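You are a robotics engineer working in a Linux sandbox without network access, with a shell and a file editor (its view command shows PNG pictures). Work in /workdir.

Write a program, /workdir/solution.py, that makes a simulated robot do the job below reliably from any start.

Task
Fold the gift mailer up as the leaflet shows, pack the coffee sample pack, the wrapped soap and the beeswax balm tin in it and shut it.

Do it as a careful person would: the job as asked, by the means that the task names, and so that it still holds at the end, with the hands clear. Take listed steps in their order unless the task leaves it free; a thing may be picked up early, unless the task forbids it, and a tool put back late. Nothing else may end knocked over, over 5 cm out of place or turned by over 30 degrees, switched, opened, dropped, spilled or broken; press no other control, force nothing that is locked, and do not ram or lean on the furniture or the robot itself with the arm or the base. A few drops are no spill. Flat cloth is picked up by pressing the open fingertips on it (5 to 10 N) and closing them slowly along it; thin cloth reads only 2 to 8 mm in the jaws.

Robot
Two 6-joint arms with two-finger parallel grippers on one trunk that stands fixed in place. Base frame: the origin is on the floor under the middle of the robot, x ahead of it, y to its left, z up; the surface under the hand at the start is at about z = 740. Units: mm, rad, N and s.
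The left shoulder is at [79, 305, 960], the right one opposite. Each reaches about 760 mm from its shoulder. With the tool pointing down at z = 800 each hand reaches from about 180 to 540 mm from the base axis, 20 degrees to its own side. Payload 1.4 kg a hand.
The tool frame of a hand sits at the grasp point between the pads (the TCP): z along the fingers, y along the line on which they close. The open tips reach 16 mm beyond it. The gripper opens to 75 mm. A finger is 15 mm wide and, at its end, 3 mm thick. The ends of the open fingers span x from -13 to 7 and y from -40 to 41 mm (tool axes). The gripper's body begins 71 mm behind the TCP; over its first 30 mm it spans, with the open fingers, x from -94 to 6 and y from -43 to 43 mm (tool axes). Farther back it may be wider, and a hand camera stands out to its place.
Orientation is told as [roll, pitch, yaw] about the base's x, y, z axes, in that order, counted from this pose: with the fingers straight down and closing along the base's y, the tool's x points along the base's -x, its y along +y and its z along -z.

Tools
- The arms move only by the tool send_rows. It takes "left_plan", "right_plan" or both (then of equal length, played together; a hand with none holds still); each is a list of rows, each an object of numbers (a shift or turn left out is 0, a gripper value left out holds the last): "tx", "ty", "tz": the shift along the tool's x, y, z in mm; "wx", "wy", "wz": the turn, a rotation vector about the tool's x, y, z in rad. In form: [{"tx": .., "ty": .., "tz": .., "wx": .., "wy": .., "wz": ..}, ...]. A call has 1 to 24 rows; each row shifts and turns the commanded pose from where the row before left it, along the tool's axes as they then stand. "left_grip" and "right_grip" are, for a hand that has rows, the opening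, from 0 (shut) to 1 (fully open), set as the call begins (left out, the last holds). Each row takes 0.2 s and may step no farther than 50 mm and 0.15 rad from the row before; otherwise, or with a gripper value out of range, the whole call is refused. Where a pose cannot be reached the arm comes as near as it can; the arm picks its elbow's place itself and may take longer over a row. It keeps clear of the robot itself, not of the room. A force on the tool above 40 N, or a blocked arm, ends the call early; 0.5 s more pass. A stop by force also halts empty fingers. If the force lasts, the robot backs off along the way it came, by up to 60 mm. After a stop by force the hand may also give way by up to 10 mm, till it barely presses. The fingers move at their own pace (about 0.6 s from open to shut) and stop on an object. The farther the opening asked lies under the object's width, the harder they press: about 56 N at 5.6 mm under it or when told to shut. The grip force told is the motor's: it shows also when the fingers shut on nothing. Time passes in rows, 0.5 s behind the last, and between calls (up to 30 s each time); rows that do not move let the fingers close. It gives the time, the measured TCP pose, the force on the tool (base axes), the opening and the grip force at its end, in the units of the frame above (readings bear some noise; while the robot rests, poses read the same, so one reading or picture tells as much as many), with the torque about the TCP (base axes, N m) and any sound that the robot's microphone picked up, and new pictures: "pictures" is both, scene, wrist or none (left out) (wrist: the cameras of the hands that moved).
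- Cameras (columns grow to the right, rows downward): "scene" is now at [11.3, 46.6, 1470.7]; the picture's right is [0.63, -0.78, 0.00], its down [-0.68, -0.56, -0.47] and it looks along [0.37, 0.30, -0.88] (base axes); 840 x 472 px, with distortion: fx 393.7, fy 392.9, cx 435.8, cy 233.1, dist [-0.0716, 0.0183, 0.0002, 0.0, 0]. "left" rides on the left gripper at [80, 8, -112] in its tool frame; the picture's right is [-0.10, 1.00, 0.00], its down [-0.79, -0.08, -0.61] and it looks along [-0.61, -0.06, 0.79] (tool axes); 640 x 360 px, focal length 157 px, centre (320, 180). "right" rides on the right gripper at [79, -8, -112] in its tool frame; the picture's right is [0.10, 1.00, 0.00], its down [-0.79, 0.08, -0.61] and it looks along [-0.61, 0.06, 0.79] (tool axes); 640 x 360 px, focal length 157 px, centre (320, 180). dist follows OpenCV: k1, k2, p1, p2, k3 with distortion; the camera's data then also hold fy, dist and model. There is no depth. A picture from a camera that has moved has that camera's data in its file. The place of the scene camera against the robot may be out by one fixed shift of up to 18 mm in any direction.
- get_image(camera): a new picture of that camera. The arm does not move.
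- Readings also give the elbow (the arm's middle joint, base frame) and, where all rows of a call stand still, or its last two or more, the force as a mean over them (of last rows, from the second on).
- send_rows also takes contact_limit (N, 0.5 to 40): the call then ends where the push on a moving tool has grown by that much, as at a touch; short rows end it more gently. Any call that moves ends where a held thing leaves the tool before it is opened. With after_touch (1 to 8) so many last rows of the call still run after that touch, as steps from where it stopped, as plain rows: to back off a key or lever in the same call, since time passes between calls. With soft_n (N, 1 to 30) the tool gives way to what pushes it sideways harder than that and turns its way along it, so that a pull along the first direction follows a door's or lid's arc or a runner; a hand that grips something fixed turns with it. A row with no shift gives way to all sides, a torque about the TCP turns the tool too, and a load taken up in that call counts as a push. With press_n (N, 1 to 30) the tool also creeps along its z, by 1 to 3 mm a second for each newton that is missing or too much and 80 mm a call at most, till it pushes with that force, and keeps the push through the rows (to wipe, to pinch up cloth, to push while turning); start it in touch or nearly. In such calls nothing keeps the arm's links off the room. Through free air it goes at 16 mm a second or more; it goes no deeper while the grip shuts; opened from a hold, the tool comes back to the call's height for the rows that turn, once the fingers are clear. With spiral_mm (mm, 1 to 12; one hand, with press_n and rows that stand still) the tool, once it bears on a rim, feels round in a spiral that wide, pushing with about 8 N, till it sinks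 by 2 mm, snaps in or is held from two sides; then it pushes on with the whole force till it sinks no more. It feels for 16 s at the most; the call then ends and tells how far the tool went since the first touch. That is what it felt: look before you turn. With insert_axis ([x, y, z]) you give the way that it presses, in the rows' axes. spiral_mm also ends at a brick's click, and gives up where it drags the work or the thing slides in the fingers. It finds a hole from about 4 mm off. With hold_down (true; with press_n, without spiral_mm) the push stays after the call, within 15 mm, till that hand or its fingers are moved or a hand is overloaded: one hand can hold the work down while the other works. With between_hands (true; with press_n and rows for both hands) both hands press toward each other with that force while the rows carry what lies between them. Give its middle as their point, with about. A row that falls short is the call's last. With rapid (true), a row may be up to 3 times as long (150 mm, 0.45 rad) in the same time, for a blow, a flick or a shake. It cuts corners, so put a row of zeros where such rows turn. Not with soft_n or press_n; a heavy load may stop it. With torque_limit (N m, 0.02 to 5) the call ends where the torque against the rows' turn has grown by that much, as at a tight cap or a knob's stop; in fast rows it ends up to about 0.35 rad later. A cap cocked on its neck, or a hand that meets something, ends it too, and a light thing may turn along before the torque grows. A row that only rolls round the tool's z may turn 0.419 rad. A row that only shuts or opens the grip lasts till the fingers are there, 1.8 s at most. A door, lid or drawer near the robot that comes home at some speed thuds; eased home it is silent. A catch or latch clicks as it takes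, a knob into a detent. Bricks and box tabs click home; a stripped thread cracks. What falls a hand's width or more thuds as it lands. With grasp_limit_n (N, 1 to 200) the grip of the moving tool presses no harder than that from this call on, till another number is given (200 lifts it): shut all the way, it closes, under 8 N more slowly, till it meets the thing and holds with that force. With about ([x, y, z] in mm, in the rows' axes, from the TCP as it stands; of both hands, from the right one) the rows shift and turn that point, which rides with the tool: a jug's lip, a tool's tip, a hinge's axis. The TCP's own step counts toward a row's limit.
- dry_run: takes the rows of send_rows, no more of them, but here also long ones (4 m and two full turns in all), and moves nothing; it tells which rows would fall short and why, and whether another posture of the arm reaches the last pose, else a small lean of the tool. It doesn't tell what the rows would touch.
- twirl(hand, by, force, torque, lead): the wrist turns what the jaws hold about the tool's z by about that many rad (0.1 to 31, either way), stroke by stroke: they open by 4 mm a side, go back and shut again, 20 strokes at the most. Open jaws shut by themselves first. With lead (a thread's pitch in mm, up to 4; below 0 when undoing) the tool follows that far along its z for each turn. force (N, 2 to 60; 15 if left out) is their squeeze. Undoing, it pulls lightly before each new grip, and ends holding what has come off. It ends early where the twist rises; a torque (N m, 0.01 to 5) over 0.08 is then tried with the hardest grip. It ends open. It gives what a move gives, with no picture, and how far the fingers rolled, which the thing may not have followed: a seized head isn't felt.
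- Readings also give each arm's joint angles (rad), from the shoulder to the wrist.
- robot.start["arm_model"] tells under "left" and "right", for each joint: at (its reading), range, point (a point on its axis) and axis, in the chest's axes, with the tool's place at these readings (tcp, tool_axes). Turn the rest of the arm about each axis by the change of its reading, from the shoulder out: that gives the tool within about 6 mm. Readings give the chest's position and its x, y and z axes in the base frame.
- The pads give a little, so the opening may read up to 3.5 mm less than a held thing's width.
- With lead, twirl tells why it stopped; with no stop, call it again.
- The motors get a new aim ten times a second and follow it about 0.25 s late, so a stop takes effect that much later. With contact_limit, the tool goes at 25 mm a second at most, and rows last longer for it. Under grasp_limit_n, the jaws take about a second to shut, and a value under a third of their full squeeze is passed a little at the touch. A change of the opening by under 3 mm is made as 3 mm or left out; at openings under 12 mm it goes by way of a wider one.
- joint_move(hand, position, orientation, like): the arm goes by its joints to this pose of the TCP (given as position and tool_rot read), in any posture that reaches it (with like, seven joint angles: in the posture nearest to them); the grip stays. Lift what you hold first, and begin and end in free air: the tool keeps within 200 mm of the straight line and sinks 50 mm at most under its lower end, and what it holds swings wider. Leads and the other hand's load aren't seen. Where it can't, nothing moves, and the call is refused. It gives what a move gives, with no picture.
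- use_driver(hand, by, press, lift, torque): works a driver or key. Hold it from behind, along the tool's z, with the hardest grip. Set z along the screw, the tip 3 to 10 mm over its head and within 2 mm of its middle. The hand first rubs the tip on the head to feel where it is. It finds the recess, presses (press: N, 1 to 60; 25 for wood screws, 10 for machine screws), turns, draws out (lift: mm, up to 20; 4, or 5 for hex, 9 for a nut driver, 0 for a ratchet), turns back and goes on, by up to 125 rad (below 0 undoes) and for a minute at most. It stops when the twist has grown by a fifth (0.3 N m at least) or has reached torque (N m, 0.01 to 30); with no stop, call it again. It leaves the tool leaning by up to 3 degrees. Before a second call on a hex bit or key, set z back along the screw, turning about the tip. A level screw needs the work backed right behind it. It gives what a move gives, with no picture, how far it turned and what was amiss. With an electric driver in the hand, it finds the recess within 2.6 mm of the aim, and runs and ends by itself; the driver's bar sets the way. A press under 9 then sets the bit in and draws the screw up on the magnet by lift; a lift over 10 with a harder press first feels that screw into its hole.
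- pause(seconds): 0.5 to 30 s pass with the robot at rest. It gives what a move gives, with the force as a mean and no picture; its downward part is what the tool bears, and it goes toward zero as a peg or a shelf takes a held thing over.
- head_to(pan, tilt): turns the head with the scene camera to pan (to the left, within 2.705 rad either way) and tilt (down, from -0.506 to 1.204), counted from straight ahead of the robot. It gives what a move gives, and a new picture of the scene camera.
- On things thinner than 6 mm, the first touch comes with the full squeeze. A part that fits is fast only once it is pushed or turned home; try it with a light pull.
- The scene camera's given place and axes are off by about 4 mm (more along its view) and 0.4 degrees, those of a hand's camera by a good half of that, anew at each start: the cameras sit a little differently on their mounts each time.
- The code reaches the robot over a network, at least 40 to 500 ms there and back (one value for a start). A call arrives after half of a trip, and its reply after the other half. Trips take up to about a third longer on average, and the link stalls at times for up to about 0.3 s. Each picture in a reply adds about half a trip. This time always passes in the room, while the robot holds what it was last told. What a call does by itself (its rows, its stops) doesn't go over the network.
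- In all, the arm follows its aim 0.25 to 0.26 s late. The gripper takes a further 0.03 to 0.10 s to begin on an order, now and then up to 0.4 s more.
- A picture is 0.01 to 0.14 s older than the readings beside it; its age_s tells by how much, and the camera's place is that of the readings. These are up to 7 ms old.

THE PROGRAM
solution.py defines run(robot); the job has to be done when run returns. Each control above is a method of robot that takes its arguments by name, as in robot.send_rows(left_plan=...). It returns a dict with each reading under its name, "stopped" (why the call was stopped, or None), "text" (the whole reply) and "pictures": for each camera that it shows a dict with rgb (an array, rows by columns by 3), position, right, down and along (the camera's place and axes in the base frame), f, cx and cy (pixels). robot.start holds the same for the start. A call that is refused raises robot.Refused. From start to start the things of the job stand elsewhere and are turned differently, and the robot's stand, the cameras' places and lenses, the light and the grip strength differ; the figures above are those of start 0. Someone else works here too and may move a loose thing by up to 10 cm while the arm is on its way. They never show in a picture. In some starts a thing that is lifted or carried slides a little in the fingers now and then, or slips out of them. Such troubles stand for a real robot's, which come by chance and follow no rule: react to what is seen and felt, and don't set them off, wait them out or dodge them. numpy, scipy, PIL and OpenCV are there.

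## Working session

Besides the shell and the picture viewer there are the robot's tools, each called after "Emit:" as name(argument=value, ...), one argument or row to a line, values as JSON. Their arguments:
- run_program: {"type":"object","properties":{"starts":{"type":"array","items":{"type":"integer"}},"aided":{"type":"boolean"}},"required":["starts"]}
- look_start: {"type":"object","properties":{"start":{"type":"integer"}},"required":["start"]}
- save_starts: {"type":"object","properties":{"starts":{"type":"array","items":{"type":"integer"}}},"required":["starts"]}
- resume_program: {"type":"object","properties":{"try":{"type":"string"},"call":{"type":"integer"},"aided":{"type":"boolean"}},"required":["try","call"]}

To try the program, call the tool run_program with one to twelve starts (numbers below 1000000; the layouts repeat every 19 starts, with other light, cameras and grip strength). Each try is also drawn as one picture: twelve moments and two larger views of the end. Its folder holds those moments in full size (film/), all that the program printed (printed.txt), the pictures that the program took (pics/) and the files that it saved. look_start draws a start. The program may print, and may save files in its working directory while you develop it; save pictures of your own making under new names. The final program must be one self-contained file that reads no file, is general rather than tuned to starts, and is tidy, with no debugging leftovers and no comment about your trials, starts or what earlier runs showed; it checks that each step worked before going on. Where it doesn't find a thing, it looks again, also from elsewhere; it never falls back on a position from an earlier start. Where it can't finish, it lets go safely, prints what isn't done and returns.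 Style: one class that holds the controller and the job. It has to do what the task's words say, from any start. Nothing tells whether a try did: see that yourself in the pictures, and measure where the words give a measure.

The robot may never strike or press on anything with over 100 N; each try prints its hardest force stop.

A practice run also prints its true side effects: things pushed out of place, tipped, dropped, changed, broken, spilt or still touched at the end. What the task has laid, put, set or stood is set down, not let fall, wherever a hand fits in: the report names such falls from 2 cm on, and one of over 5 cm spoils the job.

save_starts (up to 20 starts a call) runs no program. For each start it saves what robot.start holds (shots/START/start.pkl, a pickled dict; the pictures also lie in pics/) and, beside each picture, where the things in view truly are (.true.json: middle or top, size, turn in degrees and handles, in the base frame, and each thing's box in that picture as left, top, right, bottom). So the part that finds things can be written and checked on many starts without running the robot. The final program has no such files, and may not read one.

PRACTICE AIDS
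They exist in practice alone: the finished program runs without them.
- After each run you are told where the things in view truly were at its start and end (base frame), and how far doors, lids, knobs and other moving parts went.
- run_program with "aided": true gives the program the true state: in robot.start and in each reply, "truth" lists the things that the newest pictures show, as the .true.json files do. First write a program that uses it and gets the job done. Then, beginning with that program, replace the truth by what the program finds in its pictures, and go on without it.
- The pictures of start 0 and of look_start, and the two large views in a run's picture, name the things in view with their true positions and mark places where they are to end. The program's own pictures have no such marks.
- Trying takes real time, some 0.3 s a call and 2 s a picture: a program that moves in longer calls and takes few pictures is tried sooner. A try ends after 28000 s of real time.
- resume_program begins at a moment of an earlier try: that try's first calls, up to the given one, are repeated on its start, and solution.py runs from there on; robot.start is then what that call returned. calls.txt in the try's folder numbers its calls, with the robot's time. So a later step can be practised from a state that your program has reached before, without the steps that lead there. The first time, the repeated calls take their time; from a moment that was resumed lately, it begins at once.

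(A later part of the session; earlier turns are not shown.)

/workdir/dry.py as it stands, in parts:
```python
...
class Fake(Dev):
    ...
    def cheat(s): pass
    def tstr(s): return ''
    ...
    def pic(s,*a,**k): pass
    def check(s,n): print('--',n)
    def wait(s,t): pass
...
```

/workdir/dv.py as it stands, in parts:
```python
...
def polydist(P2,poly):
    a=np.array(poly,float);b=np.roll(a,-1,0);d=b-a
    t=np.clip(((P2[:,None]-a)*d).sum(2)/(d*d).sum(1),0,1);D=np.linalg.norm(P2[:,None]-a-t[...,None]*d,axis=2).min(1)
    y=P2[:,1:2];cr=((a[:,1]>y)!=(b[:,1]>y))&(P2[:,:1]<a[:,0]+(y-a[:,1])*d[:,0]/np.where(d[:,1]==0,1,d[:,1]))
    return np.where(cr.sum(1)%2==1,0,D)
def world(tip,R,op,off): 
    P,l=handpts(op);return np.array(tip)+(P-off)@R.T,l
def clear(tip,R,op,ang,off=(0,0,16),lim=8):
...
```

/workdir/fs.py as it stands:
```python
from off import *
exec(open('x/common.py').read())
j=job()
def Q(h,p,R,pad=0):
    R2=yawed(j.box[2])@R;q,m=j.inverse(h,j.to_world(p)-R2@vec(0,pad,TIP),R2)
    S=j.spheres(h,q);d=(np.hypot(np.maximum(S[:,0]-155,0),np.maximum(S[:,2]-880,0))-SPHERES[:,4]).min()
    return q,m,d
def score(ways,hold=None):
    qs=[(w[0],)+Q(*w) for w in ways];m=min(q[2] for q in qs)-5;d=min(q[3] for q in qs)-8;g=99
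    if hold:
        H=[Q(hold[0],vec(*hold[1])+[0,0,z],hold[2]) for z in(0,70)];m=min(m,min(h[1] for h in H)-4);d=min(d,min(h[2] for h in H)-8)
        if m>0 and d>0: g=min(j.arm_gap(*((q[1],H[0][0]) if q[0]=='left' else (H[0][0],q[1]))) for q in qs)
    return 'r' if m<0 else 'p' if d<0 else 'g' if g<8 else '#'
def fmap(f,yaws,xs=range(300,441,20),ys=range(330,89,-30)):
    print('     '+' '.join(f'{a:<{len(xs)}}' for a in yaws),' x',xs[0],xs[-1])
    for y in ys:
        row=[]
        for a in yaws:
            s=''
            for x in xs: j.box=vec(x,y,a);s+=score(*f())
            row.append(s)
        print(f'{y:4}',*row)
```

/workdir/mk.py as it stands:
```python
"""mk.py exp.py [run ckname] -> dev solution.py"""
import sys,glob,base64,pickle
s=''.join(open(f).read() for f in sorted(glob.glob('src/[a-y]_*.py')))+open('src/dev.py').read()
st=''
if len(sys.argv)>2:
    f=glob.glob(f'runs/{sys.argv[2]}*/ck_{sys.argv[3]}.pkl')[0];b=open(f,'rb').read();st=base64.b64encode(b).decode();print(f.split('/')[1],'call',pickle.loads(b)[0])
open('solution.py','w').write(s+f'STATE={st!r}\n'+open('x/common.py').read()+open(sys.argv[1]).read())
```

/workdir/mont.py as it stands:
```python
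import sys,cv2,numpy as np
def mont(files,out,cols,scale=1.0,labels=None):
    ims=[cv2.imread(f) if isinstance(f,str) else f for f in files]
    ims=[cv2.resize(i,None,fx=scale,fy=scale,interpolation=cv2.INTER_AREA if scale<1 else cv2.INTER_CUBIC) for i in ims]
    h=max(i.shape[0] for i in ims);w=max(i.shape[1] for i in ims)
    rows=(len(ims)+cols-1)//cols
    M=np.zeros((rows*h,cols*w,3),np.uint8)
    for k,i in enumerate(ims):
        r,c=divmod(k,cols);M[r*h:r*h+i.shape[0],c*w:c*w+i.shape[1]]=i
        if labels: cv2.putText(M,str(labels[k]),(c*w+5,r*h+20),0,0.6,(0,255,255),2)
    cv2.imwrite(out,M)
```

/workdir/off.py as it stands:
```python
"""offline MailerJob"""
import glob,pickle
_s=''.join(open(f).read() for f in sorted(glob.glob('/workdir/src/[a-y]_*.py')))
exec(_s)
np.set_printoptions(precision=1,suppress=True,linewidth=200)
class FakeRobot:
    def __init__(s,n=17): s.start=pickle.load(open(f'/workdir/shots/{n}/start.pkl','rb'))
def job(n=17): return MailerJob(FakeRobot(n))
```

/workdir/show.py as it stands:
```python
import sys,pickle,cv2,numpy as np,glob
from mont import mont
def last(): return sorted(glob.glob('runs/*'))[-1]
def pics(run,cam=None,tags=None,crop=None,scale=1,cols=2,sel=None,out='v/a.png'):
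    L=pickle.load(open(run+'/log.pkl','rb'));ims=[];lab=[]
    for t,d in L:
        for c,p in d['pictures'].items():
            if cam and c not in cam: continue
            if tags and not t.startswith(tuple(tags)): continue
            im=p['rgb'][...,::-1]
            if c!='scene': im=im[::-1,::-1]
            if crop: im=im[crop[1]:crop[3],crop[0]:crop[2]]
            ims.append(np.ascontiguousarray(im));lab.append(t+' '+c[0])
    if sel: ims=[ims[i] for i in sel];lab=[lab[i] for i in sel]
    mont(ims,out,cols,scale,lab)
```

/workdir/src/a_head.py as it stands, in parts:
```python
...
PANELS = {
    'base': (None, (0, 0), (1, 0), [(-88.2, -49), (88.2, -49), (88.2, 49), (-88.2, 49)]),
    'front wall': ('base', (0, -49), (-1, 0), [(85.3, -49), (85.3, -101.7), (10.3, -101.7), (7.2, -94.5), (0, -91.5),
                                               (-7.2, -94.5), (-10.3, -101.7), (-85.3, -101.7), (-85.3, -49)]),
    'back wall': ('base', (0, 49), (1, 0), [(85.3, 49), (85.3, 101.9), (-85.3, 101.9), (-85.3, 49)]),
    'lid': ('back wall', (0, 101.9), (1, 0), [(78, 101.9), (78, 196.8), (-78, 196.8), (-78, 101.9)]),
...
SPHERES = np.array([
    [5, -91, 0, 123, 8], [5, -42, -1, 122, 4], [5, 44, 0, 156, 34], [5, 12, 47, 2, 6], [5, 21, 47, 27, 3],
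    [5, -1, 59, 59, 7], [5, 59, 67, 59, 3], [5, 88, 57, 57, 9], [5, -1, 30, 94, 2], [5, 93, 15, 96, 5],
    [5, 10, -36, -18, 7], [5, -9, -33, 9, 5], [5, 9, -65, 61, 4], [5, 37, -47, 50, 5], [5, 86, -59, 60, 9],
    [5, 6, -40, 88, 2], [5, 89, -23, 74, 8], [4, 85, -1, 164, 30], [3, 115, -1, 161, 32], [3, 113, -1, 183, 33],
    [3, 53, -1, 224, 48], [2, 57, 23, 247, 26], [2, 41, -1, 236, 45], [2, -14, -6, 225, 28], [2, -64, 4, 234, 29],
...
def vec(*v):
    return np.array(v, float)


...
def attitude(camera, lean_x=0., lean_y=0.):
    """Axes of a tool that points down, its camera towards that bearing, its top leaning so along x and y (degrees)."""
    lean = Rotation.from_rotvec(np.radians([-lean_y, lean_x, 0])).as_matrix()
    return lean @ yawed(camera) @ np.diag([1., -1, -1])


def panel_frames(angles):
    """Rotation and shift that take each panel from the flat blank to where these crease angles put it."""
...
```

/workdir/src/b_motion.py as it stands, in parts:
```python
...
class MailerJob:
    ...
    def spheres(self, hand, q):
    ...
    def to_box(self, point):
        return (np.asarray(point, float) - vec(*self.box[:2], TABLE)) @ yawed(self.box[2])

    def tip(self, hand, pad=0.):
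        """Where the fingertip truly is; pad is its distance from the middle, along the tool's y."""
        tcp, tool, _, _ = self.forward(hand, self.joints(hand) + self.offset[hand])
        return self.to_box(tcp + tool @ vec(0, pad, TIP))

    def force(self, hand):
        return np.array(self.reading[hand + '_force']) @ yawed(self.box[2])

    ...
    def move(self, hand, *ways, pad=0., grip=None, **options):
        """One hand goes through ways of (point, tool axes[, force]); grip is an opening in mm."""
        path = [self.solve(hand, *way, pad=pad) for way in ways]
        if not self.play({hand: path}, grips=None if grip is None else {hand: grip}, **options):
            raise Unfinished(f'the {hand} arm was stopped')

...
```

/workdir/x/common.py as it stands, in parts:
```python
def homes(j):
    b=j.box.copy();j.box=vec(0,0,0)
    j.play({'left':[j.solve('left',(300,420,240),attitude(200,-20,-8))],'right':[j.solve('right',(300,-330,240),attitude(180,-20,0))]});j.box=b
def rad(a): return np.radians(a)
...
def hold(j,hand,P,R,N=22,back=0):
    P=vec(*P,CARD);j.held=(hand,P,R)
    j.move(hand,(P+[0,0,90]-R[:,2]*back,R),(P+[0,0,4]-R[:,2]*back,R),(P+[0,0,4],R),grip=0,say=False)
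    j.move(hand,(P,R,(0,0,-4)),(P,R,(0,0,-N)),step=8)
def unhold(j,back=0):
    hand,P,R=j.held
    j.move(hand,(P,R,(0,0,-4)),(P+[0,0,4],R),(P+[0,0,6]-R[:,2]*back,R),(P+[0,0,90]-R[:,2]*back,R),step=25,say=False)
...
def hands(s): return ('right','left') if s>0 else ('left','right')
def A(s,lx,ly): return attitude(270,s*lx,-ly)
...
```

```bash
cd /workdir && python - <<'E'
from show import *
pics('runs/037_start17',cam=['scene'],crop=(180,60,520,330),scale=1.5,cols=3)
E
```

```text
(no output)
```

View /workdir/v/a.png

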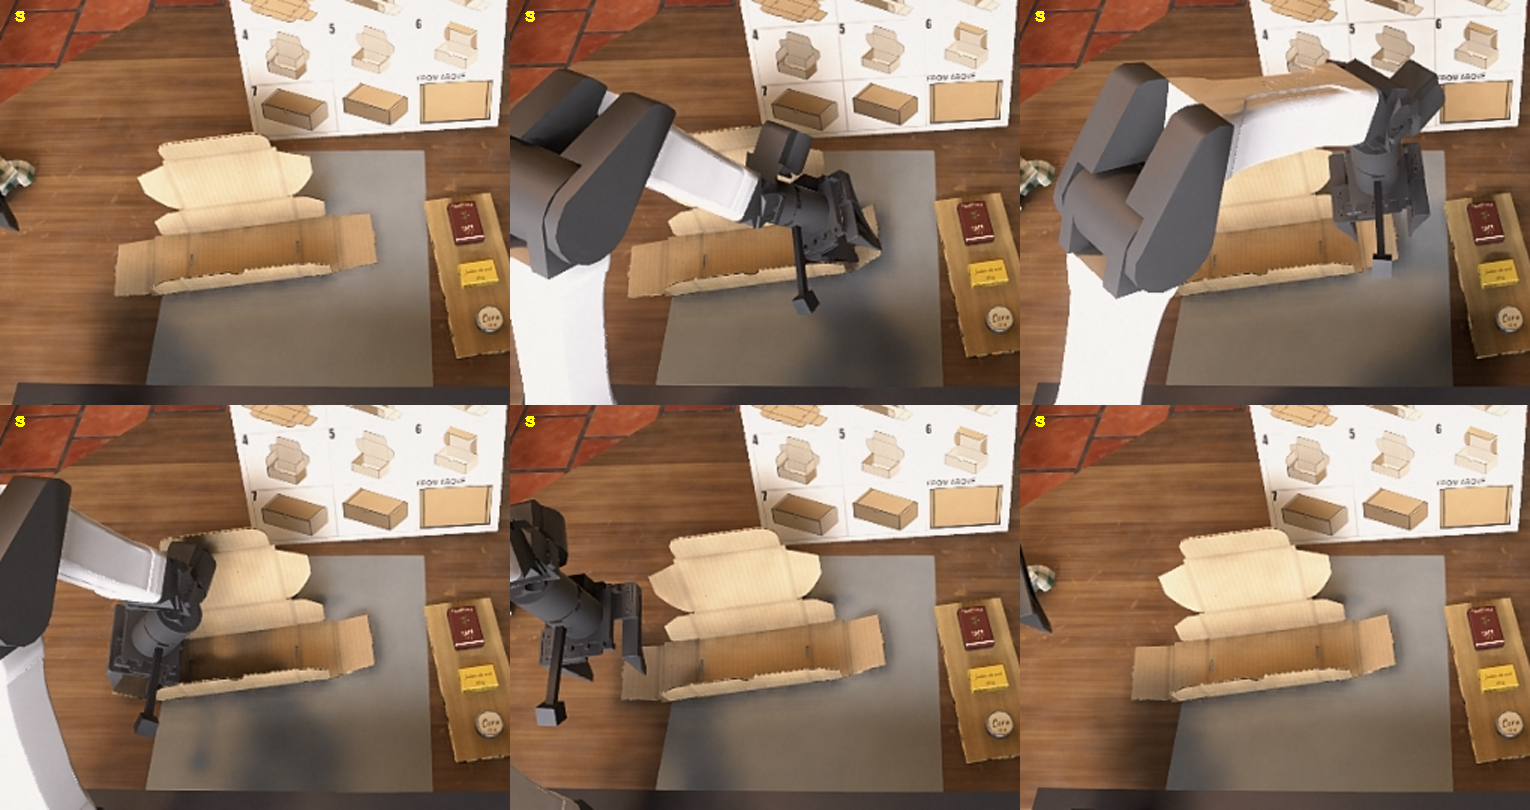

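```bash
cd /workdir
cat > t3.py <<'E'
from fs import *
import dv
j.box=vec(390,210,-82)
base={'front wall':85,'back wall':79,'tuck flap':25}
def armclear(h,p,R,ang,pad=0):
    q=Q(h,p,R,pad)[0];S=j.to_box(j.spheres(h,q));m=SPHERES[:,0]<5;out={}
    for n,(Rr,t) in panel_frames(ang).items():
        P=(S[m]-t)@Rr;d=(np.hypot(dv.polydist(P[:,:2],PANELS[n][3]),P[:,2]-1.35)-SPHERES[m,4]).min()
        if d<12: out['arm '+n]=round(d)
    return out
def ear(s,e,th,r,g,z,wall):
    y=e*(49+z/np.tan(rad(wall)));c,n=np.cos(rad(th)),np.sin(rad(th))
    return vec(s*(85+r*c+g*n),y-e*(r*n-g*c),z)
for e,name,wall in((-1,'front',85),(1,'back',79)):
  for th,lx,ly in ((0,20,15),(30,20,15),(60,22,15),(90,25,18),(115,28,20),(140,28,20)) if e<0 else ((0,38,25),(30,35,25),(60,30,28),(90,28,30),(115,28,32),(140,28,32)):
    ang=dict(base);ang[f'right {name} ear']=th
    if e>0: ang['right front ear']=84
    R=A(1,lx,ly)
    for g in np.arange(30,-10,-1.):
        p=ear(1,e,th,33,g,24,wall);c=dv.clear(p,R,0,ang)
        if c.get(f'right {name} ear',(9,))[0]<=0: break
    print(name,th,'g',g,p,c,armclear('right',p,R,ang))
E
python t3.py
```

```text
front 0 g 14.0 [118.  -65.1  24. ] {'right front ear': (0, 'tip')} {}
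front 30 g 13.0 [120.1 -45.9  24. ] {'right front ear': (0, 'tip')} {}
front 60 g 8.0 [108.4 -26.5  24. ] {'right front ear': (0, 'tip')} {}
front 90 g 4.0 [ 89.  -18.1  24. ] {'right front ear': (0, 'tip')} {}
front 115 g 7.0 [ 77.4 -18.2  24. ] {'right front ear': (0, 'tip')} {}
front 140 g 10.0 [ 66.1 -22.2  24. ] {'right front ear': (0, 'finger')} {}
back 0 g 18.0 [118.   71.7  24. ] {'right back ear': (0, 'finger')} {}
back 30 g 14.0 [120.6  49.3  24. ] {'right back ear': (0, 'finger')} {}
back 60 g 9.0 [109.3  29.6  24. ] {'right back ear': (0, 'finger'), 'right lid wing': (1, 'finger')} {}
back 90 g 5.0 [90.  20.7 24. ] {'right back ear': (0, 'tip'), 'right lid wing': (6, 'finger')} {}
back 115 g 5.0 [75.6 21.6 24. ] {'right front ear': (8, 'finger'), 'right back ear': (0, 'tip'), 'right lid wing': (3, 'finger')} {}
back 140 g 5.0 [62.9 28.6 24. ] {'lid': (2, 'finger'), 'right back ear': (0, 'tip'), 'right lid wing': (0, 'finger')} {}
```

```bash
cd /workdir && cat >> x/common.py <<'E'
def ear_way(j,s,e):
    wall=j.angles['front wall' if e<0 else 'back wall']
    def way(th,g,lx,ly,F=0,dz=0,r=33):
        y=e*(49+24/np.tan(rad(wall)));c,n=np.cos(rad(th)),np.sin(rad(th))
        return vec(s*(85+r*c+g*n),y-e*(r*n-g*c),24+dz),A(s,lx,ly),F*vec(-s*n,-e*c,0)
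    return way
def ears(j,s):
    h,o=hands(s);j.cheat()
    hold(j,o,(-s*125,-5),attitude(90+s*115,-s*25,-12),N=10)
    w=ear_way(j,s,-1)
    j.move(h,w(0,26,20,15,dz=90),w(0,26,20,15),grip=0,step=30,say=False)
    j.move(h,w(0,14,20,15),w(30,13,20,15,.7),w(60,8,22,15,1),w(90,5,25,18,1.3),w(115,7,28,20,1.8),w(140,9,28,20,2.2),w(143,9,28,20,3.5),step=12);j.pic();print(j.tstr());j.wait(5)
    j.move(h,w(115,7,28,20,1),w(80,7,25,18),w(50,14,25,18),w(50,14,25,18,dz=55),step=25,say=False)
    w=ear_way(j,s,1)
    j.move(h,w(0,0,38,25,dz=20,r=75),w(0,28,38,25,r=70),w(0,28,38,25),step=30,say=False);j.pic();print(j.tstr())
    j.move(h,w(0,18,38,25),w(30,14,35,28,.7),w(60,9,32,32,1),w(90,5,30,35,1.3),w(115,5,28,35,1.8),w(140,5,28,35,2.2),w(143,5,28,35,3.5),step=12);j.pic();print(j.tstr());j.wait(5)
    j.move(h,w(115,5,28,35,1),w(80,7,30,35),w(50,18,32,32),w(50,18,32,32,dz=20,r=70),w(50,18,32,32,dz=90,r=70),step=25,say=False)
    unhold(j);homes(j);j.pic();print(j.tstr())
def chain(s,al,be,ga,r,out=0):
    e=lambda a:vec(s*np.cos(rad(a)),0,np.sin(rad(a)));p=al+be+ga
    return vec(s*88.2,0,1.35)+53.2*e(al)+6.7*e(al+be)+r*e(p)+out*e(p-90)
def roll(j,s):
    h,o=hands(s);j.cheat()
    hold(j,o,(-s*20,0),attitude(90+s*90,-s*40,0),N=14)
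    sg=1 if A(s,0,0)[:,1]@vec(s,0,0)>0 else -1     # +pad is outward
    y=vec(0,-22,0);X=lambda x,z:vec(s*x,0,z)+y;F=lambda x,z:vec(s*x,0,z)
    R=A(s,5,15)
    j.move(h,(X(208,90),R),(X(208,4),R),grip=0,pad=-3*sg,step=30,say=False)
    j.move(h,(X(208,1.5),R,F(0,-4)),(X(200,1.5),R,F(-5,-3.5)),(X(200,1.5),R,F(-8,-2)),pad=-3*sg,step=8)
    ways=[(chain(s,0,0,a,52)+y,A(s,l,15),-f*F(np.cos(rad(a)),np.sin(rad(a)))) for a,l,f in((5,5,7),(12,7,7),(22,12,6),(32,20,5),(42,28,3))]
    j.move(h,*ways,pad=-3*sg,step=10);j.pic();print(j.tstr())
    j.move(h,(X(181,25),A(s,35,15),F(-1,0)),(chain(s,20,10,45,36,2),A(s,35,18),F(-1,.5)),(chain(s,45,25,45,34,2),A(s,35,22),F(-1.3,-.5)),pad=-3*sg,step=15);j.pic();print(j.tstr())
    j.move(h,(chain(s,70,37,45,33,2),A(s,28,26),F(-1,-1.5)),pad=-24*sg,grip=44,step=10);j.pic();print(j.tstr())
    j.move(h,(chain(s,88,45,45,32,2),A(s,20,30),F(-1,-2)),pad=-24*sg,step=10);j.pic();print(j.tstr())
    j.check('over')
    for op,z,l in((37,36,10),(28,28,3),(19,20,0)):
        j.move(h,(vec(s*90,3,z),A(s,l,30),F(0,-2)),pad=op/2*sg,grip=op,step=8);j.pic();print(j.tstr())
    j.move(h,(vec(s*85,3,14),A(s,0,30)),grip=0,grasp_limit_n=25,step=8);j.wait(1);j.pic();print(j.tstr(),j.reading[h+'_opening'],j.reading[h+'_grip_force'])
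    j.move(h,(vec(s*85,3,14),A(s,0,30)),grip=30,grasp_limit_n=200,say=False)
    j.move(h,(vec(s*85,-20,90),A(s,0,30)),say=False);unhold(j);homes(j);j.pic();print(j.tstr())
E
cat > x/c.py <<'E'
def main(j):
    ears(j,1);j.check('earsR');ears(j,-1);j.check('ears');roll(j,1);j.check('rollR')
E
python mk.py x/c.py 037 B && python dry.py
```

```text
037_start17 call 88
-- earsR
GUARD ['left'] [array([-118. ,  -76.9,   24. ])] arm 145 platform 11
GUARD ['left'] [array([-53.2, -50. ,  21.4])] arm 88 platform 11
-- ears
-- over
-- rollR
```

```bash
cd /workdir && sed -i 's/w(0,26,20,15,dz=90),w(0,26,20,15)/w(0,26,20,8,dz=90),w(0,26,20,8)/; s/w(0,14,20,15),w(30,13,20,15,.7)/w(0,14,20,8),w(30,13,20,10,.7)/; s/w(140,9,28,20,2.2),w(143,9,28,20,3.5)/w(140,10,28,16,2.2),w(143,10,28,16,3.5)/' x/common.py && python mk.py x/c.py 037 B && python dry.py
```

```text
037_start17 call 88
-- earsR
-- ears
-- over
-- rollR
```

Emit:
resume_program(
  try="037_start17",
  call=88,
  aided=true,
)

```text
start 17: the program ran to its end; ended at 342 s after 58 calls; force stops 0; side effects: none; picture: runs/038_start17/film.png
truly, at the start (base frame, mm): gift mailer middle [367.0, 133.0, 741.0], turned -81.0 degrees; coffee sample pack middle [437.0, -128.0, 756.0], turned -81.0 degrees; gift mailer inside top [371.0, 134.0, 743.0], turned -81.0 degrees; wrapped soap middle [351.0, -141.0, 756.0], turned -81.0 degrees; beeswax balm tin middle [279.0, -152.0, 756.0], turned -81.0 degrees; goods board middle [363.0, -139.0, 744.0], turned -81.0 degrees; gift mailer front wall middle [293.0, 122.0, 741.0], turned to 0.0 degrees (shut 90.0, open 0.0); gift mailer right inner wall middle [393.0, -39.0, 741.0], turned to 0.0 degrees (shut 90.0, open 0.0); gift mailer right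 front ear middle [310.0, 17.0, 741.0], turned to -0.0 degrees (shut 90.0, open 0.0); gift mailer right wall top middle [389.0, -10.0, 741.0], turned to -0.0 degrees (shut 90.0, open 0.0); gift mailer left front ear middle [278.0, 227.0, 741.0], turned to -0.0 degrees (shut 90.0, open 0.0); gift mailer right outer wall middle [384.0, 19.0, 741.0], turned to -0.0 degrees (shut 90.0, open 0.0); gift mailer left outer wall middle [349.0, 247.0, 741.0], turned to -0.0 degrees (shut 90.0, open 0.0); gift mailer left wall top middle [345.0, 276.0, 741.0], turned to -0.0 degrees (shut 90.0, open 0.0); gift mailer back wall middle [442.0, 144.0, 741.0], turned to -0.0 degrees (shut 90.0, open 0.0); gift mailer right back ear middle [456.0, 39.0, 741.0], turned to 0.0 degrees (shut 90.0, open 0.0)
truly, at the end (base frame, mm): gift mailer middle [426.0, 213.0, 741.0], turned -84.0 degrees; coffee sample pack middle [437.0, -128.0, 756.0], turned -81.0 degrees; gift mailer inside top [430.0, 213.0, 743.0], turned -84.0 degrees; wrapped soap middle [351.0, -141.0, 756.0], turned -81.0 degrees; beeswax balm tin middle [279.0, -152.0, 756.0], turned -81.0 degrees; gift mailer left front ear middle [370.0, 313.0, 767.0], turned to 17.0 degrees (shut 90.0, open 0.0); gift mailer left lid wing middle [492.0, 317.0, 839.0], turned to 0.1 degrees (shut 90.0, open 0.0); gift mailer left inner wall middle [407.0, 386.0, 743.0], turned to 0.8 degrees (shut 90.0, open 0.0); gift mailer left wall top middle [410.0, 357.0, 742.0], turned to 1.3 degrees (shut 90.0, open 0.0); gift mailer left outer wall middle [414.0, 327.0, 742.0], turned to 0.0 degrees (shut 90.0, open 0.0); gift mailer left back ear middle [470.0, 324.0, 766.0], turned to -1.2 degrees (shut 90.0, open 0.0); gift mailer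 tuck flap middle [511.0, 222.0, 906.0], turned to 25.4 degrees (shut 90.0, open 0.0); gift mailer front wall middle [375.0, 207.0, 768.0], turned to 85.0 degrees (shut 90.0, open 0.0); goods board middle [363.0, -139.0, 744.0], turned -81.0 degrees; gift mailer lid middle [502.0, 221.0, 838.0], turned to -0.6 degrees (shut 90.0, open 0.0); yellow t-shirt middle [537.0, -385.0, 773.0], its own corners (two of the hem, then the upper outer ends) [[540.0, -451.0, 741.0], [542.0, -395.0, 741.0], [635.0, -357.0, 741.0], [459.0, -443.0, 746.0]], the middle of its top edge [543.0, -303.0, 742.0], 20% lying open
truly, parts that move: gift mailer front wall turns from 90 (shut) to 0 (open) degrees: 0 at the start, 0 to 99.4 on the way, 85 at the end; gift mailer right inner wall turns from 90 (shut) to 0 (open) degrees: 0 at the start, 0 to 9 on the way, 4.6 at the end; gift mailer right front ear turns from 90 (shut) to 0 (open) degrees: -0 at the start, -1 to 4.1 on the way, 4.1 at the end; gift mailer right wall top turns from 90 (shut) to 0 (open) degrees: -0 at the start, -0 to 38.6 on the way, 38.5 at the end; gift mailer left front ear turns from 90 (shut) to 0 (open) degrees: -0 at the start, -1 to 19.5 on the way, 17 at the end; gift mailer right outer wall turns from 90 (shut) to 0 (open) degrees: -0 at the start, -0 to 2.8 on the way, 0.8 at the end; gift mailer left outer wall turns from 90 (shut) to 0 (open) degrees: -0 at the start, -0.6 to 0.1 on the way, 0 at the end; gift mailer left wall top turns from 90 (shut) to 0 (open) degrees: -0 at the start, -0 to 1.3 on the way, 1.3 at the end
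 bw=75 tf=25
checkpoint earsR 104 box 405,215,-76 fw=85 bw=75 tf=25
106 r to [125.   -5.    2.7] at [128.   -8.6   1.2] F [ 2.  0. 10.] op 0 gap 297 box 405,215,-76 fw=85 bw=75 tf=25 rfe=4
108 l to [-64.7 -23.1  24. ] at [-74.6 -33.6  21.6] F [-6. -2.  6.] op 0 gap 87 box 426,213,-84 fw=99 lfe=20 rfe=4
box 426,213,-84 fw=99 lfe=19 rfe=4
box 426,213,-84 lfe=18 rfe=4
114 l to [-61.7  31.5  24. ] at [-56.5  49.3  39.3] F [-0. -4.  2.] op 0 gap 128 box 426,213,-84 bw=75 lfe=17 rfe=4
box 426,213,-84 bw=75 lfe=17 rfe=4
box 426,213,-84 fw=85 tf=25 lfe=17
checkpoint ears 120 box 426,213,-84 fw=85 tf=25 lfe=17
122 l to [-20.    0.    2.7] at [-23.6  -2.8   5.5] F [-0. -1. 17.] op 0 gap 517 box 426,213,-84 fw=85 bw=75 lfe=17 rfe=4
124 r to [200.  -22.    1.5] at [194.  -26.5  -0.1] F [ 9. -2. -0.] op 0 gap 111 box 426,213,-84 fw=85 bw=75 lfe=17 rfe=4
125 r to [186.7 -22.   36.1] at [193.3 -27.2  22.7] F [-1.  6. -4.] op 0 gap 154 box 426,213,-84 fw=85 bw=75 lfe=17 rfe=4 row=3 rwt=10 riw=9
box 426,213,-84 fw=85 bw=75 lfe=17 rfe=4 row=3 rwt=10 riw=9
127 r to [115.6   0.   76.9] at [114.3  -5.2  68.1] F [-2.  4. -1.] op 0 gap 96 box 426,213,-84 fw=85 bw=75 lfe=17 rfe=4 rwt=39 riw=5
box 426,213,-84 fw=85 bw=75 lfe=17 rfe=4 rwt=38 riw=5
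129 r to [76.2  0.  75. ] at [76.2 -5.8 71.4] F [ 4. -4.  2.] op 44 gap 72 box 426,213,-84 fw=85 bw=75 lfe=17 rfe=4 rwt=38 riw=5
box 426,213,-84 fw=85 bw=75 lfe=17 rfe=4 rwt=38 riw=5
131 r to [53.6  0.  62.5] at [54.6 -6.  56. ] F [ 2. -3.  0.] op 44 gap 48 box 426,213,-84 fw=85 bw=75 lfe=17 rfe=4 rwt=38 riw=5
box 426,213,-84 fw=85 bw=75 lfe=17 rfe=4 rwt=38 riw=5
checkpoint over 132 box 426,213,-84 fw=85 bw=75 lfe=17 rfe=4 rwt=38 riw=5
133 r to [90.  3. 36.] at [95.  -1.8 26.9] F [ 4. -4.  0.] op 37 gap 33 box 426,213,-84 fw=85 bw=75 lfe=17 rfe=4 rwt=38 riw=5
box 426,213,-84 fw=85 bw=75 lfe=17 rfe=4 rwt=38 riw=5
135 r to [90.  3. 28.] at [94.   0.1 20.4] F [ 4. -3.  1.] op 28 gap 27 box 426,213,-84 fw=85 bw=75 lfe=17 rfe=4 rwt=38 riw=5
box 426,213,-84 fw=85 bw=75 lfe=17 rfe=4 rwt=38 riw=5
137 r to [90.  3. 20.] at [92.2 -0.  12.5] F [ 8. -6.  2.] op 19 gap 30 box 426,213,-84 fw=85 bw=75 lfe=17 rfe=4 rwt=38 riw=5
box 426,213,-84 fw=85 bw=75 lfe=17 rfe=4 rwt=38 riw=5
139 r to [85.  3. 14.] at [84.6  3.   7.8] F [-0. -0. -1.] op 0 gap 29 box 426,213,-84 fw=85 bw=75 lfe=17 rfe=4 rwt=38 riw=5
box 426,213,-84 fw=85 bw=75 lfe=17 rfe=4 rwt=38 riw=5 0.0 8.4
box 426,213,-84 fw=85 tf=25 lfe=17
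checkpoint rollR 146 box 426,213,-84 fw=85 tf=25 lfe=17
```

```bash
cd /workdir && head -9 runs/038*/printed.txt && python - <<'E'
from show import *
pics('runs/038_start17',cam=['scene'],crop=(200,70,540,330),scale=1.5,cols=3,sel=[0,1,2,4,6,8])
E
```

```text
90 l to [-125.    -5.     2.7] at [-127.6   -5.9    5.1] F [-1. -0. 11.] op 0 gap 561 box 391,211,-82 fw=85 bw=77 tf=25
92 r to [ 64.7 -23.2  24. ] at [ 53.7 -43.   28.7] F [-0.  2.  2.] op 0 gap 74 box 404,215,-77 fw=99 rfe=4
box 404,215,-77 fw=99 rfe=4
box 405,215,-76 rfe=4 rbe=-3
98 r to [61.7 30.6 24. ] at [48.3 48.3 48.4] F [-0.  1. -0.] op 0 gap 95 box 405,215,-76 bw=75 rfe=4
box 405,215,-76 bw=75 rfe=4
box 405,215,-76 fw=85 bw=75 tf=25
checkpoint earsR 104 box 405,215,-76 fw=85 bw=75 tf=25
106 r to [125.   -5.    2.7] at [128.   -8.6   1.2] F [ 2.  0. 10.] op 0 gap 297 box 405,215,-76 fw=85 bw=75 tf=25 rfe=4
```

View /workdir/v/a.png

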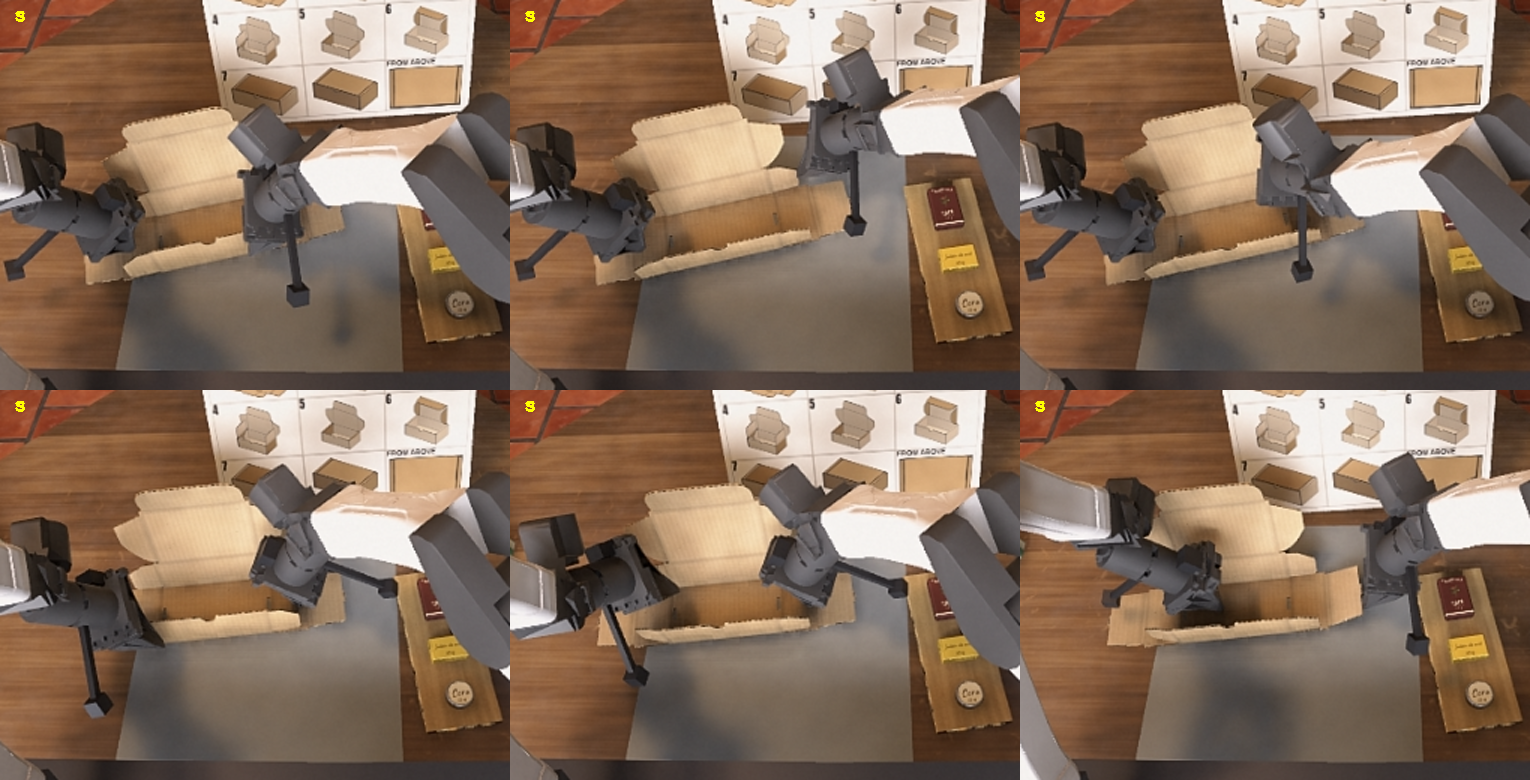

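```bash
cd /workdir
cat > x/c.py <<'E'
def ears(j,s):
    h,o=hands(s);j.cheat()
    hold(j,o,(-s*20,0),attitude(90+s*90,-s*40,0),N=16)
    w=ear_way(j,s,-1)
    def go(*ways):
        j.move(h,*ways,step=12,say=False);j.pic(h);print(j.tip(h)-ways[-1][0],j.force(h).round(),j.tstr())
    j.move(h,w(0,26,20,8,dz=90,r=37),w(0,26,20,8,r=37),grip=0,step=30,say=False)
    go(w(0,14,20,8,r=37),w(30,13,20,10,1,r=37))
    go(w(60,8,22,15,1.5,r=37))
    go(w(90,5,25,18,2,r=36))
    go(w(115,7,28,20,2.5,r=35))
    go(w(140,10,28,16,3,r=35))
    go(w(143,10,28,16,4.5,r=35));j.wait(5)
    j.move(h,w(115,7,28,20,1),w(80,7,25,18),w(50,14,25,18),w(50,14,25,18,dz=55),step=25,say=False)
    w=ear_way(j,s,1)
    j.move(h,w(0,0,38,25,dz=20,r=75),w(0,28,38,25,r=70),w(0,28,38,25,r=37),step=30,say=False);j.pic();print(j.tstr())
    go(w(0,18,38,25,r=37),w(30,14,35,28,1,r=37))
    go(w(60,9,32,32,1.5,r=37))
    go(w(90,5,30,35,2,r=36))
    go(w(115,5,28,35,2.5,r=35))
    go(w(140,5,28,35,3,r=35))
    go(w(143,5,28,35,4.5,r=35));j.wait(5)
    j.move(h,w(115,5,28,35,1),w(80,7,30,35),w(50,18,32,32),w(50,18,32,32,dz=20,r=70),w(50,18,32,32,dz=90,r=70),step=25,say=False)
    unhold(j);homes(j);j.pic();print(j.tstr())
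def main(j):
    ears(j,1);j.check('earsR')
E
python mk.py x/c.py 037 B && python dry.py
```

```text
037_start17 call 88
-- earsR
```

Emit:
resume_program(
  try="037_start17",
  call=88,
  aided=true,
)

```text
start 17: the program ran to its end; ended at 270 s after 36 calls; force stops 0; side effects: none; picture: runs/039_start17/film.png
truly, at the start (base frame, mm): gift mailer middle [367.0, 133.0, 741.0], turned -81.0 degrees; coffee sample pack middle [437.0, -128.0, 756.0], turned -81.0 degrees; gift mailer inside top [371.0, 134.0, 743.0], turned -81.0 degrees; wrapped soap middle [351.0, -141.0, 756.0], turned -81.0 degrees; beeswax balm tin middle [279.0, -152.0, 756.0], turned -81.0 degrees; goods board middle [363.0, -139.0, 744.0], turned -81.0 degrees; gift mailer front wall middle [293.0, 122.0, 741.0], turned to 0.0 degrees (shut 90.0, open 0.0); gift mailer right inner wall middle [393.0, -39.0, 741.0], turned to 0.0 degrees (shut 90.0, open 0.0); gift mailer right front ear middle [310.0, 17.0, 741.0], turned to -0.0 degrees (shut 90.0, open 0.0); gift mailer right wall top middle [389.0, -10.0, 741.0], turned to -0.0 degrees (shut 90.0, open 0.0); gift mailer left front ear middle [278.0, 227.0, 741.0], turned to -0.0 degrees (shut 90.0, open 0.0); gift mailer right outer wall middle [384.0, 19.0, 741.0], turned to -0.0 degrees (shut 90.0, open 0.0); gift mailer left outer wall middle [349.0, 247.0, 741.0], turned to -0.0 degrees (shut 90.0, open 0.0); gift mailer left wall top middle [345.0, 276.0, 741.0], turned to -0.0 degrees (shut 90.0, open 0.0); gift mailer back wall middle [442.0, 144.0, 741.0], turned to -0.0 degrees (shut 90.0, open 0.0); gift mailer right back ear middle [456.0, 39.0, 741.0], turned to 0.0 degrees (shut 90.0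, open 0.0)
truly, at the end (base frame, mm): gift mailer middle [392.0, 209.0, 741.0], turned -82.0 degrees; coffee sample pack middle [437.0, -128.0, 756.0], turned -81.0 degrees; gift mailer inside top [396.0, 210.0, 743.0], turned -82.0 degrees; wrapped soap middle [351.0, -141.0, 756.0], turned -81.0 degrees; beeswax balm tin middle [279.0, -152.0, 756.0], turned -81.0 degrees; gift mailer left front ear middle [326.0, 307.0, 766.0], turned to -1.0 degrees (shut 90.0, open 0.0); gift mailer left lid wing middle [472.0, 317.0, 832.0], turned to 0.1 degrees (shut 90.0, open 0.0); gift mailer left inner wall middle [368.0, 381.0, 743.0], turned to -0.0 degrees (shut 90.0, open 0.0); gift mailer left wall top middle [372.0, 353.0, 742.0], turned to -0.0 degrees (shut 90.0, open 0.0); gift mailer left outer wall middle [376.0, 323.0, 742.0], turned to 0.8 degrees (shut 90.0, open 0.0); gift mailer left back ear middle [437.0, 322.0, 764.0], turned to -1.2 degrees (shut 90.0, open 0.0); gift mailer tuck flap middle [506.0, 225.0, 896.0], turned to 26.8 degrees (shut 90.0, open 0.0); gift mailer front wall middle [341.0, 202.0, 768.0], turned to 85.4 degrees (shut 90.0, open 0.0); gift mailer lid middle [485.0, 222.0, 831.0], turned to -0.6 degrees (shut 90.0, open 0.0); goods board middle [363.0, -139.0, 744.0], turned -81.0 degrees; yellow t-shirt middle [537.0, -385.0, 773.0], its own corners (two of the hem, then the upper outer ends) [[540.0, -451.0, 741.0], [542.0, -395.0, 741.0], [635.0, -357.0, 741.0], [459.0, -443.0, 746.0]], the middle of its top edge [543.0, -303.0, 742.0], 20% lying open
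truly, parts that move: gift mailer front wall turns from 90 (shut) to 0 (open) degrees: 0 at the start, 0 to 118.5 on the way, 85.4 at the end; gift mailer right inner wall turns from 90 (shut) to 0 (open) degrees: 0 at the start, 0 to 0 on the way, -0 at the end; gift mailer right front ear turns from 90 (shut) to 0 (open) degrees: -0 at the start, -1 to 15.5 on the way, 3.1 at the end; gift mailer right wall top turns from 90 (shut) to 0 (open) degrees: -0 at the start, -0 to 2.7 on the way, 1.3 at the end; gift mailer left front ear turns from 90 (shut) to 0 (open) degrees: -0 at the start, -1 to -0 on the way, -1 at the end; gift mailer right outer wall turns from 90 (shut) to 0 (open) degrees: -0 at the start, -3.1 to 0.7 on the way, -0 at the end; gift mailer left outer wall turns from 90 (shut) to 0 (open) degrees: -0 at the start, -0 to 0.9 on the way, 0.8 at the end; gift mailer left wall top turns from 90 (shut) to 0 (open) degrees: -0 at the start, -0 to -0 on the way, -0 at the end
90 l to [-20.    0.    2.7] at [-22.8   1.3   5.4] F [-1. -1. 19.] op 0 gap 512 box 391,208,-82 fw=85 bw=77
[-4.5 -3.7  1.2] [ 3. -7.  1.] box 391,208,-82 fw=98 bw=77 rfe=14
[  6.3 -22.2   1. ] [2. 0. 4.] box 391,208,-82 fw=101 bw=77 rfe=15
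!! ['the left forearm leant on something, up to 5 N']
[ 23.4 -26.2   0.2] [11. -7.  8.] box 391,209,-82 tilt 1 fw=108 bw=76 rfe=16 row=-3 rwt=3
!! ['the left forearm leant on something, up to 5 N']
[ -2.3 -23.4   2.7] [ 5. -5.  3.] box 391,210,-82 fw=118 bw=76
[ -9.5 -20.3   5. ] [ 1. -2.  2.] box 391,210,-82 fw=118 bw=76
[-15.5 -27.5   5.7] [1. 0. 2.] box 391,210,-82 fw=112 bw=76
box 391,210,-82 fw=86 bw=76
[-2.2 -0.4 -0.4] [ 1. -0.  0.] box 391,210,-82 fw=85 bw=88 rfe=3 rbe=24
[-3.4 -1.   0.2] [-0.  3. -1.] box 391,210,-82 fw=85 bw=90 rfe=3 rbe=58
[-7.4  0.8  6.9] [-2.  4. -1.] box 391,210,-82 fw=85 bw=82 rfe=3 rbe=99
[-11.    5.5  13.7] [ 3. -4.  1.] box 391,210,-82 fw=85 bw=69 rfe=3 rbe=126
[-9.4 13.2 19.1] [ 1. -2.  2.] box 391,210,-82 fw=85 bw=64 rfe=3 rbe=142
[-15.8  22.2  30.4] [ 3. -1.  1.] box 392,210,-82 fw=85 bw=64 rfe=3 rbe=74
box 392,209,-82 fw=85 tf=27
checkpoint earsR 124 box 392,209,-82 fw=85 tf=27
```

```bash
cd /workdir
python - <<'E'
exec(open('t3.py').read().split("for e,name,wall")[0])
def ear(s,e,th,r,g,z,wall):
    y=e*(49+z/np.tan(rad(wall)));c,n=np.cos(rad(th)),np.sin(rad(th))
    return vec(s*(85+r*c+g*n),y-e*(r*n-g*c),z)
def contact(p,R,ang,n):
    W,l=dv.world(p,R,0,(0,0,16));Rr,t=panel_frames(ang)[n];P=(W-t)@Rr;d=np.hypot(dv.polydist(P[:,:2],PANELS[n][3]),P[:,2]-1.35);i=d.argmin();return np.round([P[i,0]-85,abs(P[i,1])-49])
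for e,name,wall in((-1,'front',87),(1,'back',82)):
  for th,lx,ly in ((0,48,18),(30,48,15),(60,45,12),(90,42,10),(115,42,10),(140,42,8)) if e<0 else ((0,48,5),(30,48,10),(60,45,18),(90,42,24),(115,40,28),(140,40,28)):
    ang=dict(base);ang[f'right {name} ear']=th;ang[name+' wall']=wall
    if e>0: ang['right front ear']=84
    R=A(1,lx,ly)
    for g in np.arange(30,-10,-1.):
        p=ear(1,e,th,34,g,11,wall);c=dv.clear(p,R,0,ang)
        if c.get(f'right {name} ear',(9,))[0]<=0: break
    print(name,th,'g',g,p,contact(p,R,ang,f'right {name} ear'),{k:v for k,v in c.items() if name+' ear' not in k and 'outer' not in k},armclear('right',p,R,ang))
E
```

```text
front 0 g 17.0 [119.  -66.6  11. ] [45. 35.] {} {}
front 30 g 8.0 [118.4 -39.5  11. ] [45. 24.] {} {}
front 60 g 5.0 [106.3 -22.6  11. ] [36. 11.] {} {}
front 90 g 4.0 [ 89.  -15.6  11. ] [28.  9.] {'base': (6, 'tip'), 'right lid wing': (0, 'finger')} {}
front 115 g 6.0 [ 76.1 -16.2  11. ] [30.  9.] {'base': (5, 'tip'), 'right lid wing': (1, 'finger')} {}
front 140 g 8.0 [ 64.1 -21.6  11. ] [32. 10.] {'base': (6, 'tip'), 'right lid wing': (3, 'finger')} {}
back 0 g 13.0 [119.   63.5  11. ] [45. 33.] {} {}
back 30 g 8.0 [118.4  40.5  11. ] [35.  9.] {} {}
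back 60 g 7.0 [108.1  24.6  11. ] [37.  6.] {} {}
back 90 g 4.0 [89.  16.5 11. ] [39.  4.] {'base': (5, 'tip'), 'right lid wing': (-1, 'finger')} {}
back 115 g 4.0 [74.3 18.  11. ] [32.  9.] {'base': (4, 'tip'), 'right front ear': (4, 'finger'), 'right lid wing': (-1, 'finger')} {}
back 140 g 5.0 [62.2 24.9 11. ] [33. 10.] {'base': (4, 'tip'), 'right front ear': (5, 'finger'), 'right lid wing': (-1, 'finger')} {}
```

```bash
cd /workdir && python - <<'E'
s=open('x/common.py').read()
a=s.index('def ear_way');b=s.index('def chain')
s=s[:a]+'''def ear_way(j,s,e):
    def way(th,g,lx,ly,F=0,dz=0,r=34):
        y=e*50.5;c,n=np.cos(rad(th)),np.sin(rad(th))
        return vec(s*(85+r*c+g*n),y-e*(r*n-g*c),11+dz),A(s,lx,ly),F*vec(-s*n,-e*c,0)
    return way
def ears(j,s):
    h,o=hands(s);j.cheat()
    hold(j,o,(-s*20,0),attitude(90+s*90,-s*40,0),N=16)
    w=ear_way(j,s,-1)
    def go(*ways):
        j.move(h,*ways,step=12,say=False);j.pic(h);print(j.tip(h)-ways[-1][0],j.force(h).round(),j.tstr())
    j.move(h,w(0,30,48,12,dz=90),w(0,30,48,12),grip=0,step=30,say=False)
    go(w(0,17,48,15),w(30,8,48,15,.7),w(60,5,45,15,1))
    go(w(90,4,42,15,1.3),w(115,6,42,15,1.7))
    go(w(140,8,42,15,2.2),w(143,8,42,15,3));j.wait(5)
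    j.move(h,w(115,6,42,15,1),w(85,6,42,15),w(60,12,45,15),w(40,12,45,15,r=60),step=25,say=False)
    w=ear_way(j,s,1)
    j.move(h,w(0,-10,48,8,dz=5,r=75),w(0,26,48,5,r=70),w(0,26,48,5),step=30,say=False);j.pic();print(j.tstr())
    go(w(0,13,48,5),w(30,8,48,12,.7),w(60,7,45,22,1))
    go(w(90,4,42,30,1.3,r=33),w(115,4,40,32,1.7,r=32))
    go(w(140,5,40,33,2.2,r=32),w(143,5,40,33,3,r=32));j.wait(5)
    j.move(h,w(115,4,40,32,1,r=32),w(85,6,42,30,r=32),w(60,14,45,25),w(40,14,45,20,r=60),w(40,14,45,20,dz=80,r=80),step=25,say=False)
    unhold(j);homes(j);j.pic();print(j.tstr())
'''+s[b:]
a=s.index('    j.move(h,*ways,pad=-3*sg,step=10)');b=s.index("    j.move(h,(chain(s,70,37,45,33,2)")
s=s[:a]+'''    j.move(h,*ways,pad=-3*sg,step=10);j.pic();print(j.tstr());j.wait(2)
    j.move(h,(X(198,45),A(s,30,15)),(X(218,30),A(s,40,15)),(X(218,5),A(s,45,15)),pad=-3*sg,step=25,say=False);j.pic();print(j.tstr())
    j.move(h,(X(184,6),A(s,45,15)),(chain(s,8,10,15,34,2),A(s,45,15),F(-.2,.4)),(chain(s,25,20,22,34,2),A(s,42,18),F(-.7,.3)),(chain(s,45,33,33,34,2),A(s,35,22),F(-1,-.4)),pad=-3*sg,step=15);j.pic(h);print(j.tstr())
'''+s[b:]
s=s.replace("((5,5,7),(12,7,7),(22,12,6),(32,20,5),(42,28,3))","((5,5,7),(12,7,7),(22,10,6),(35,15,5),(48,20,4),(60,25,3))").replace("F(-1,-1.5)),pad=-24*sg,grip=44,step=10);j.pic()","F(-1,-.8)),pad=-24*sg,grip=44,step=10);j.pic(h)").replace("F(-1,-2)),pad=-24*sg,step=10);j.pic()","F(-.8,-1.3)),pad=-24*sg,step=10);j.pic(h)").replace("F(0,-2)),pad=op/2*sg,grip=op,step=8);j.pic()","F(0,-1)),pad=op/2*sg,grip=op,step=8);j.pic(h)").replace("j.wait(1);j.pic();","j.wait(1);j.pic(h);")
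open('x/common.py','w').write(s)
E
cat > x/c.py <<'E'
def main(j):
    ears(j,1);j.check('earsR');roll(j,1);j.check('rollR')
E
python mk.py x/c.py 037 B && python dry.py
```

```text
037_start17 call 88
-- earsR
-- over
-- rollR
```

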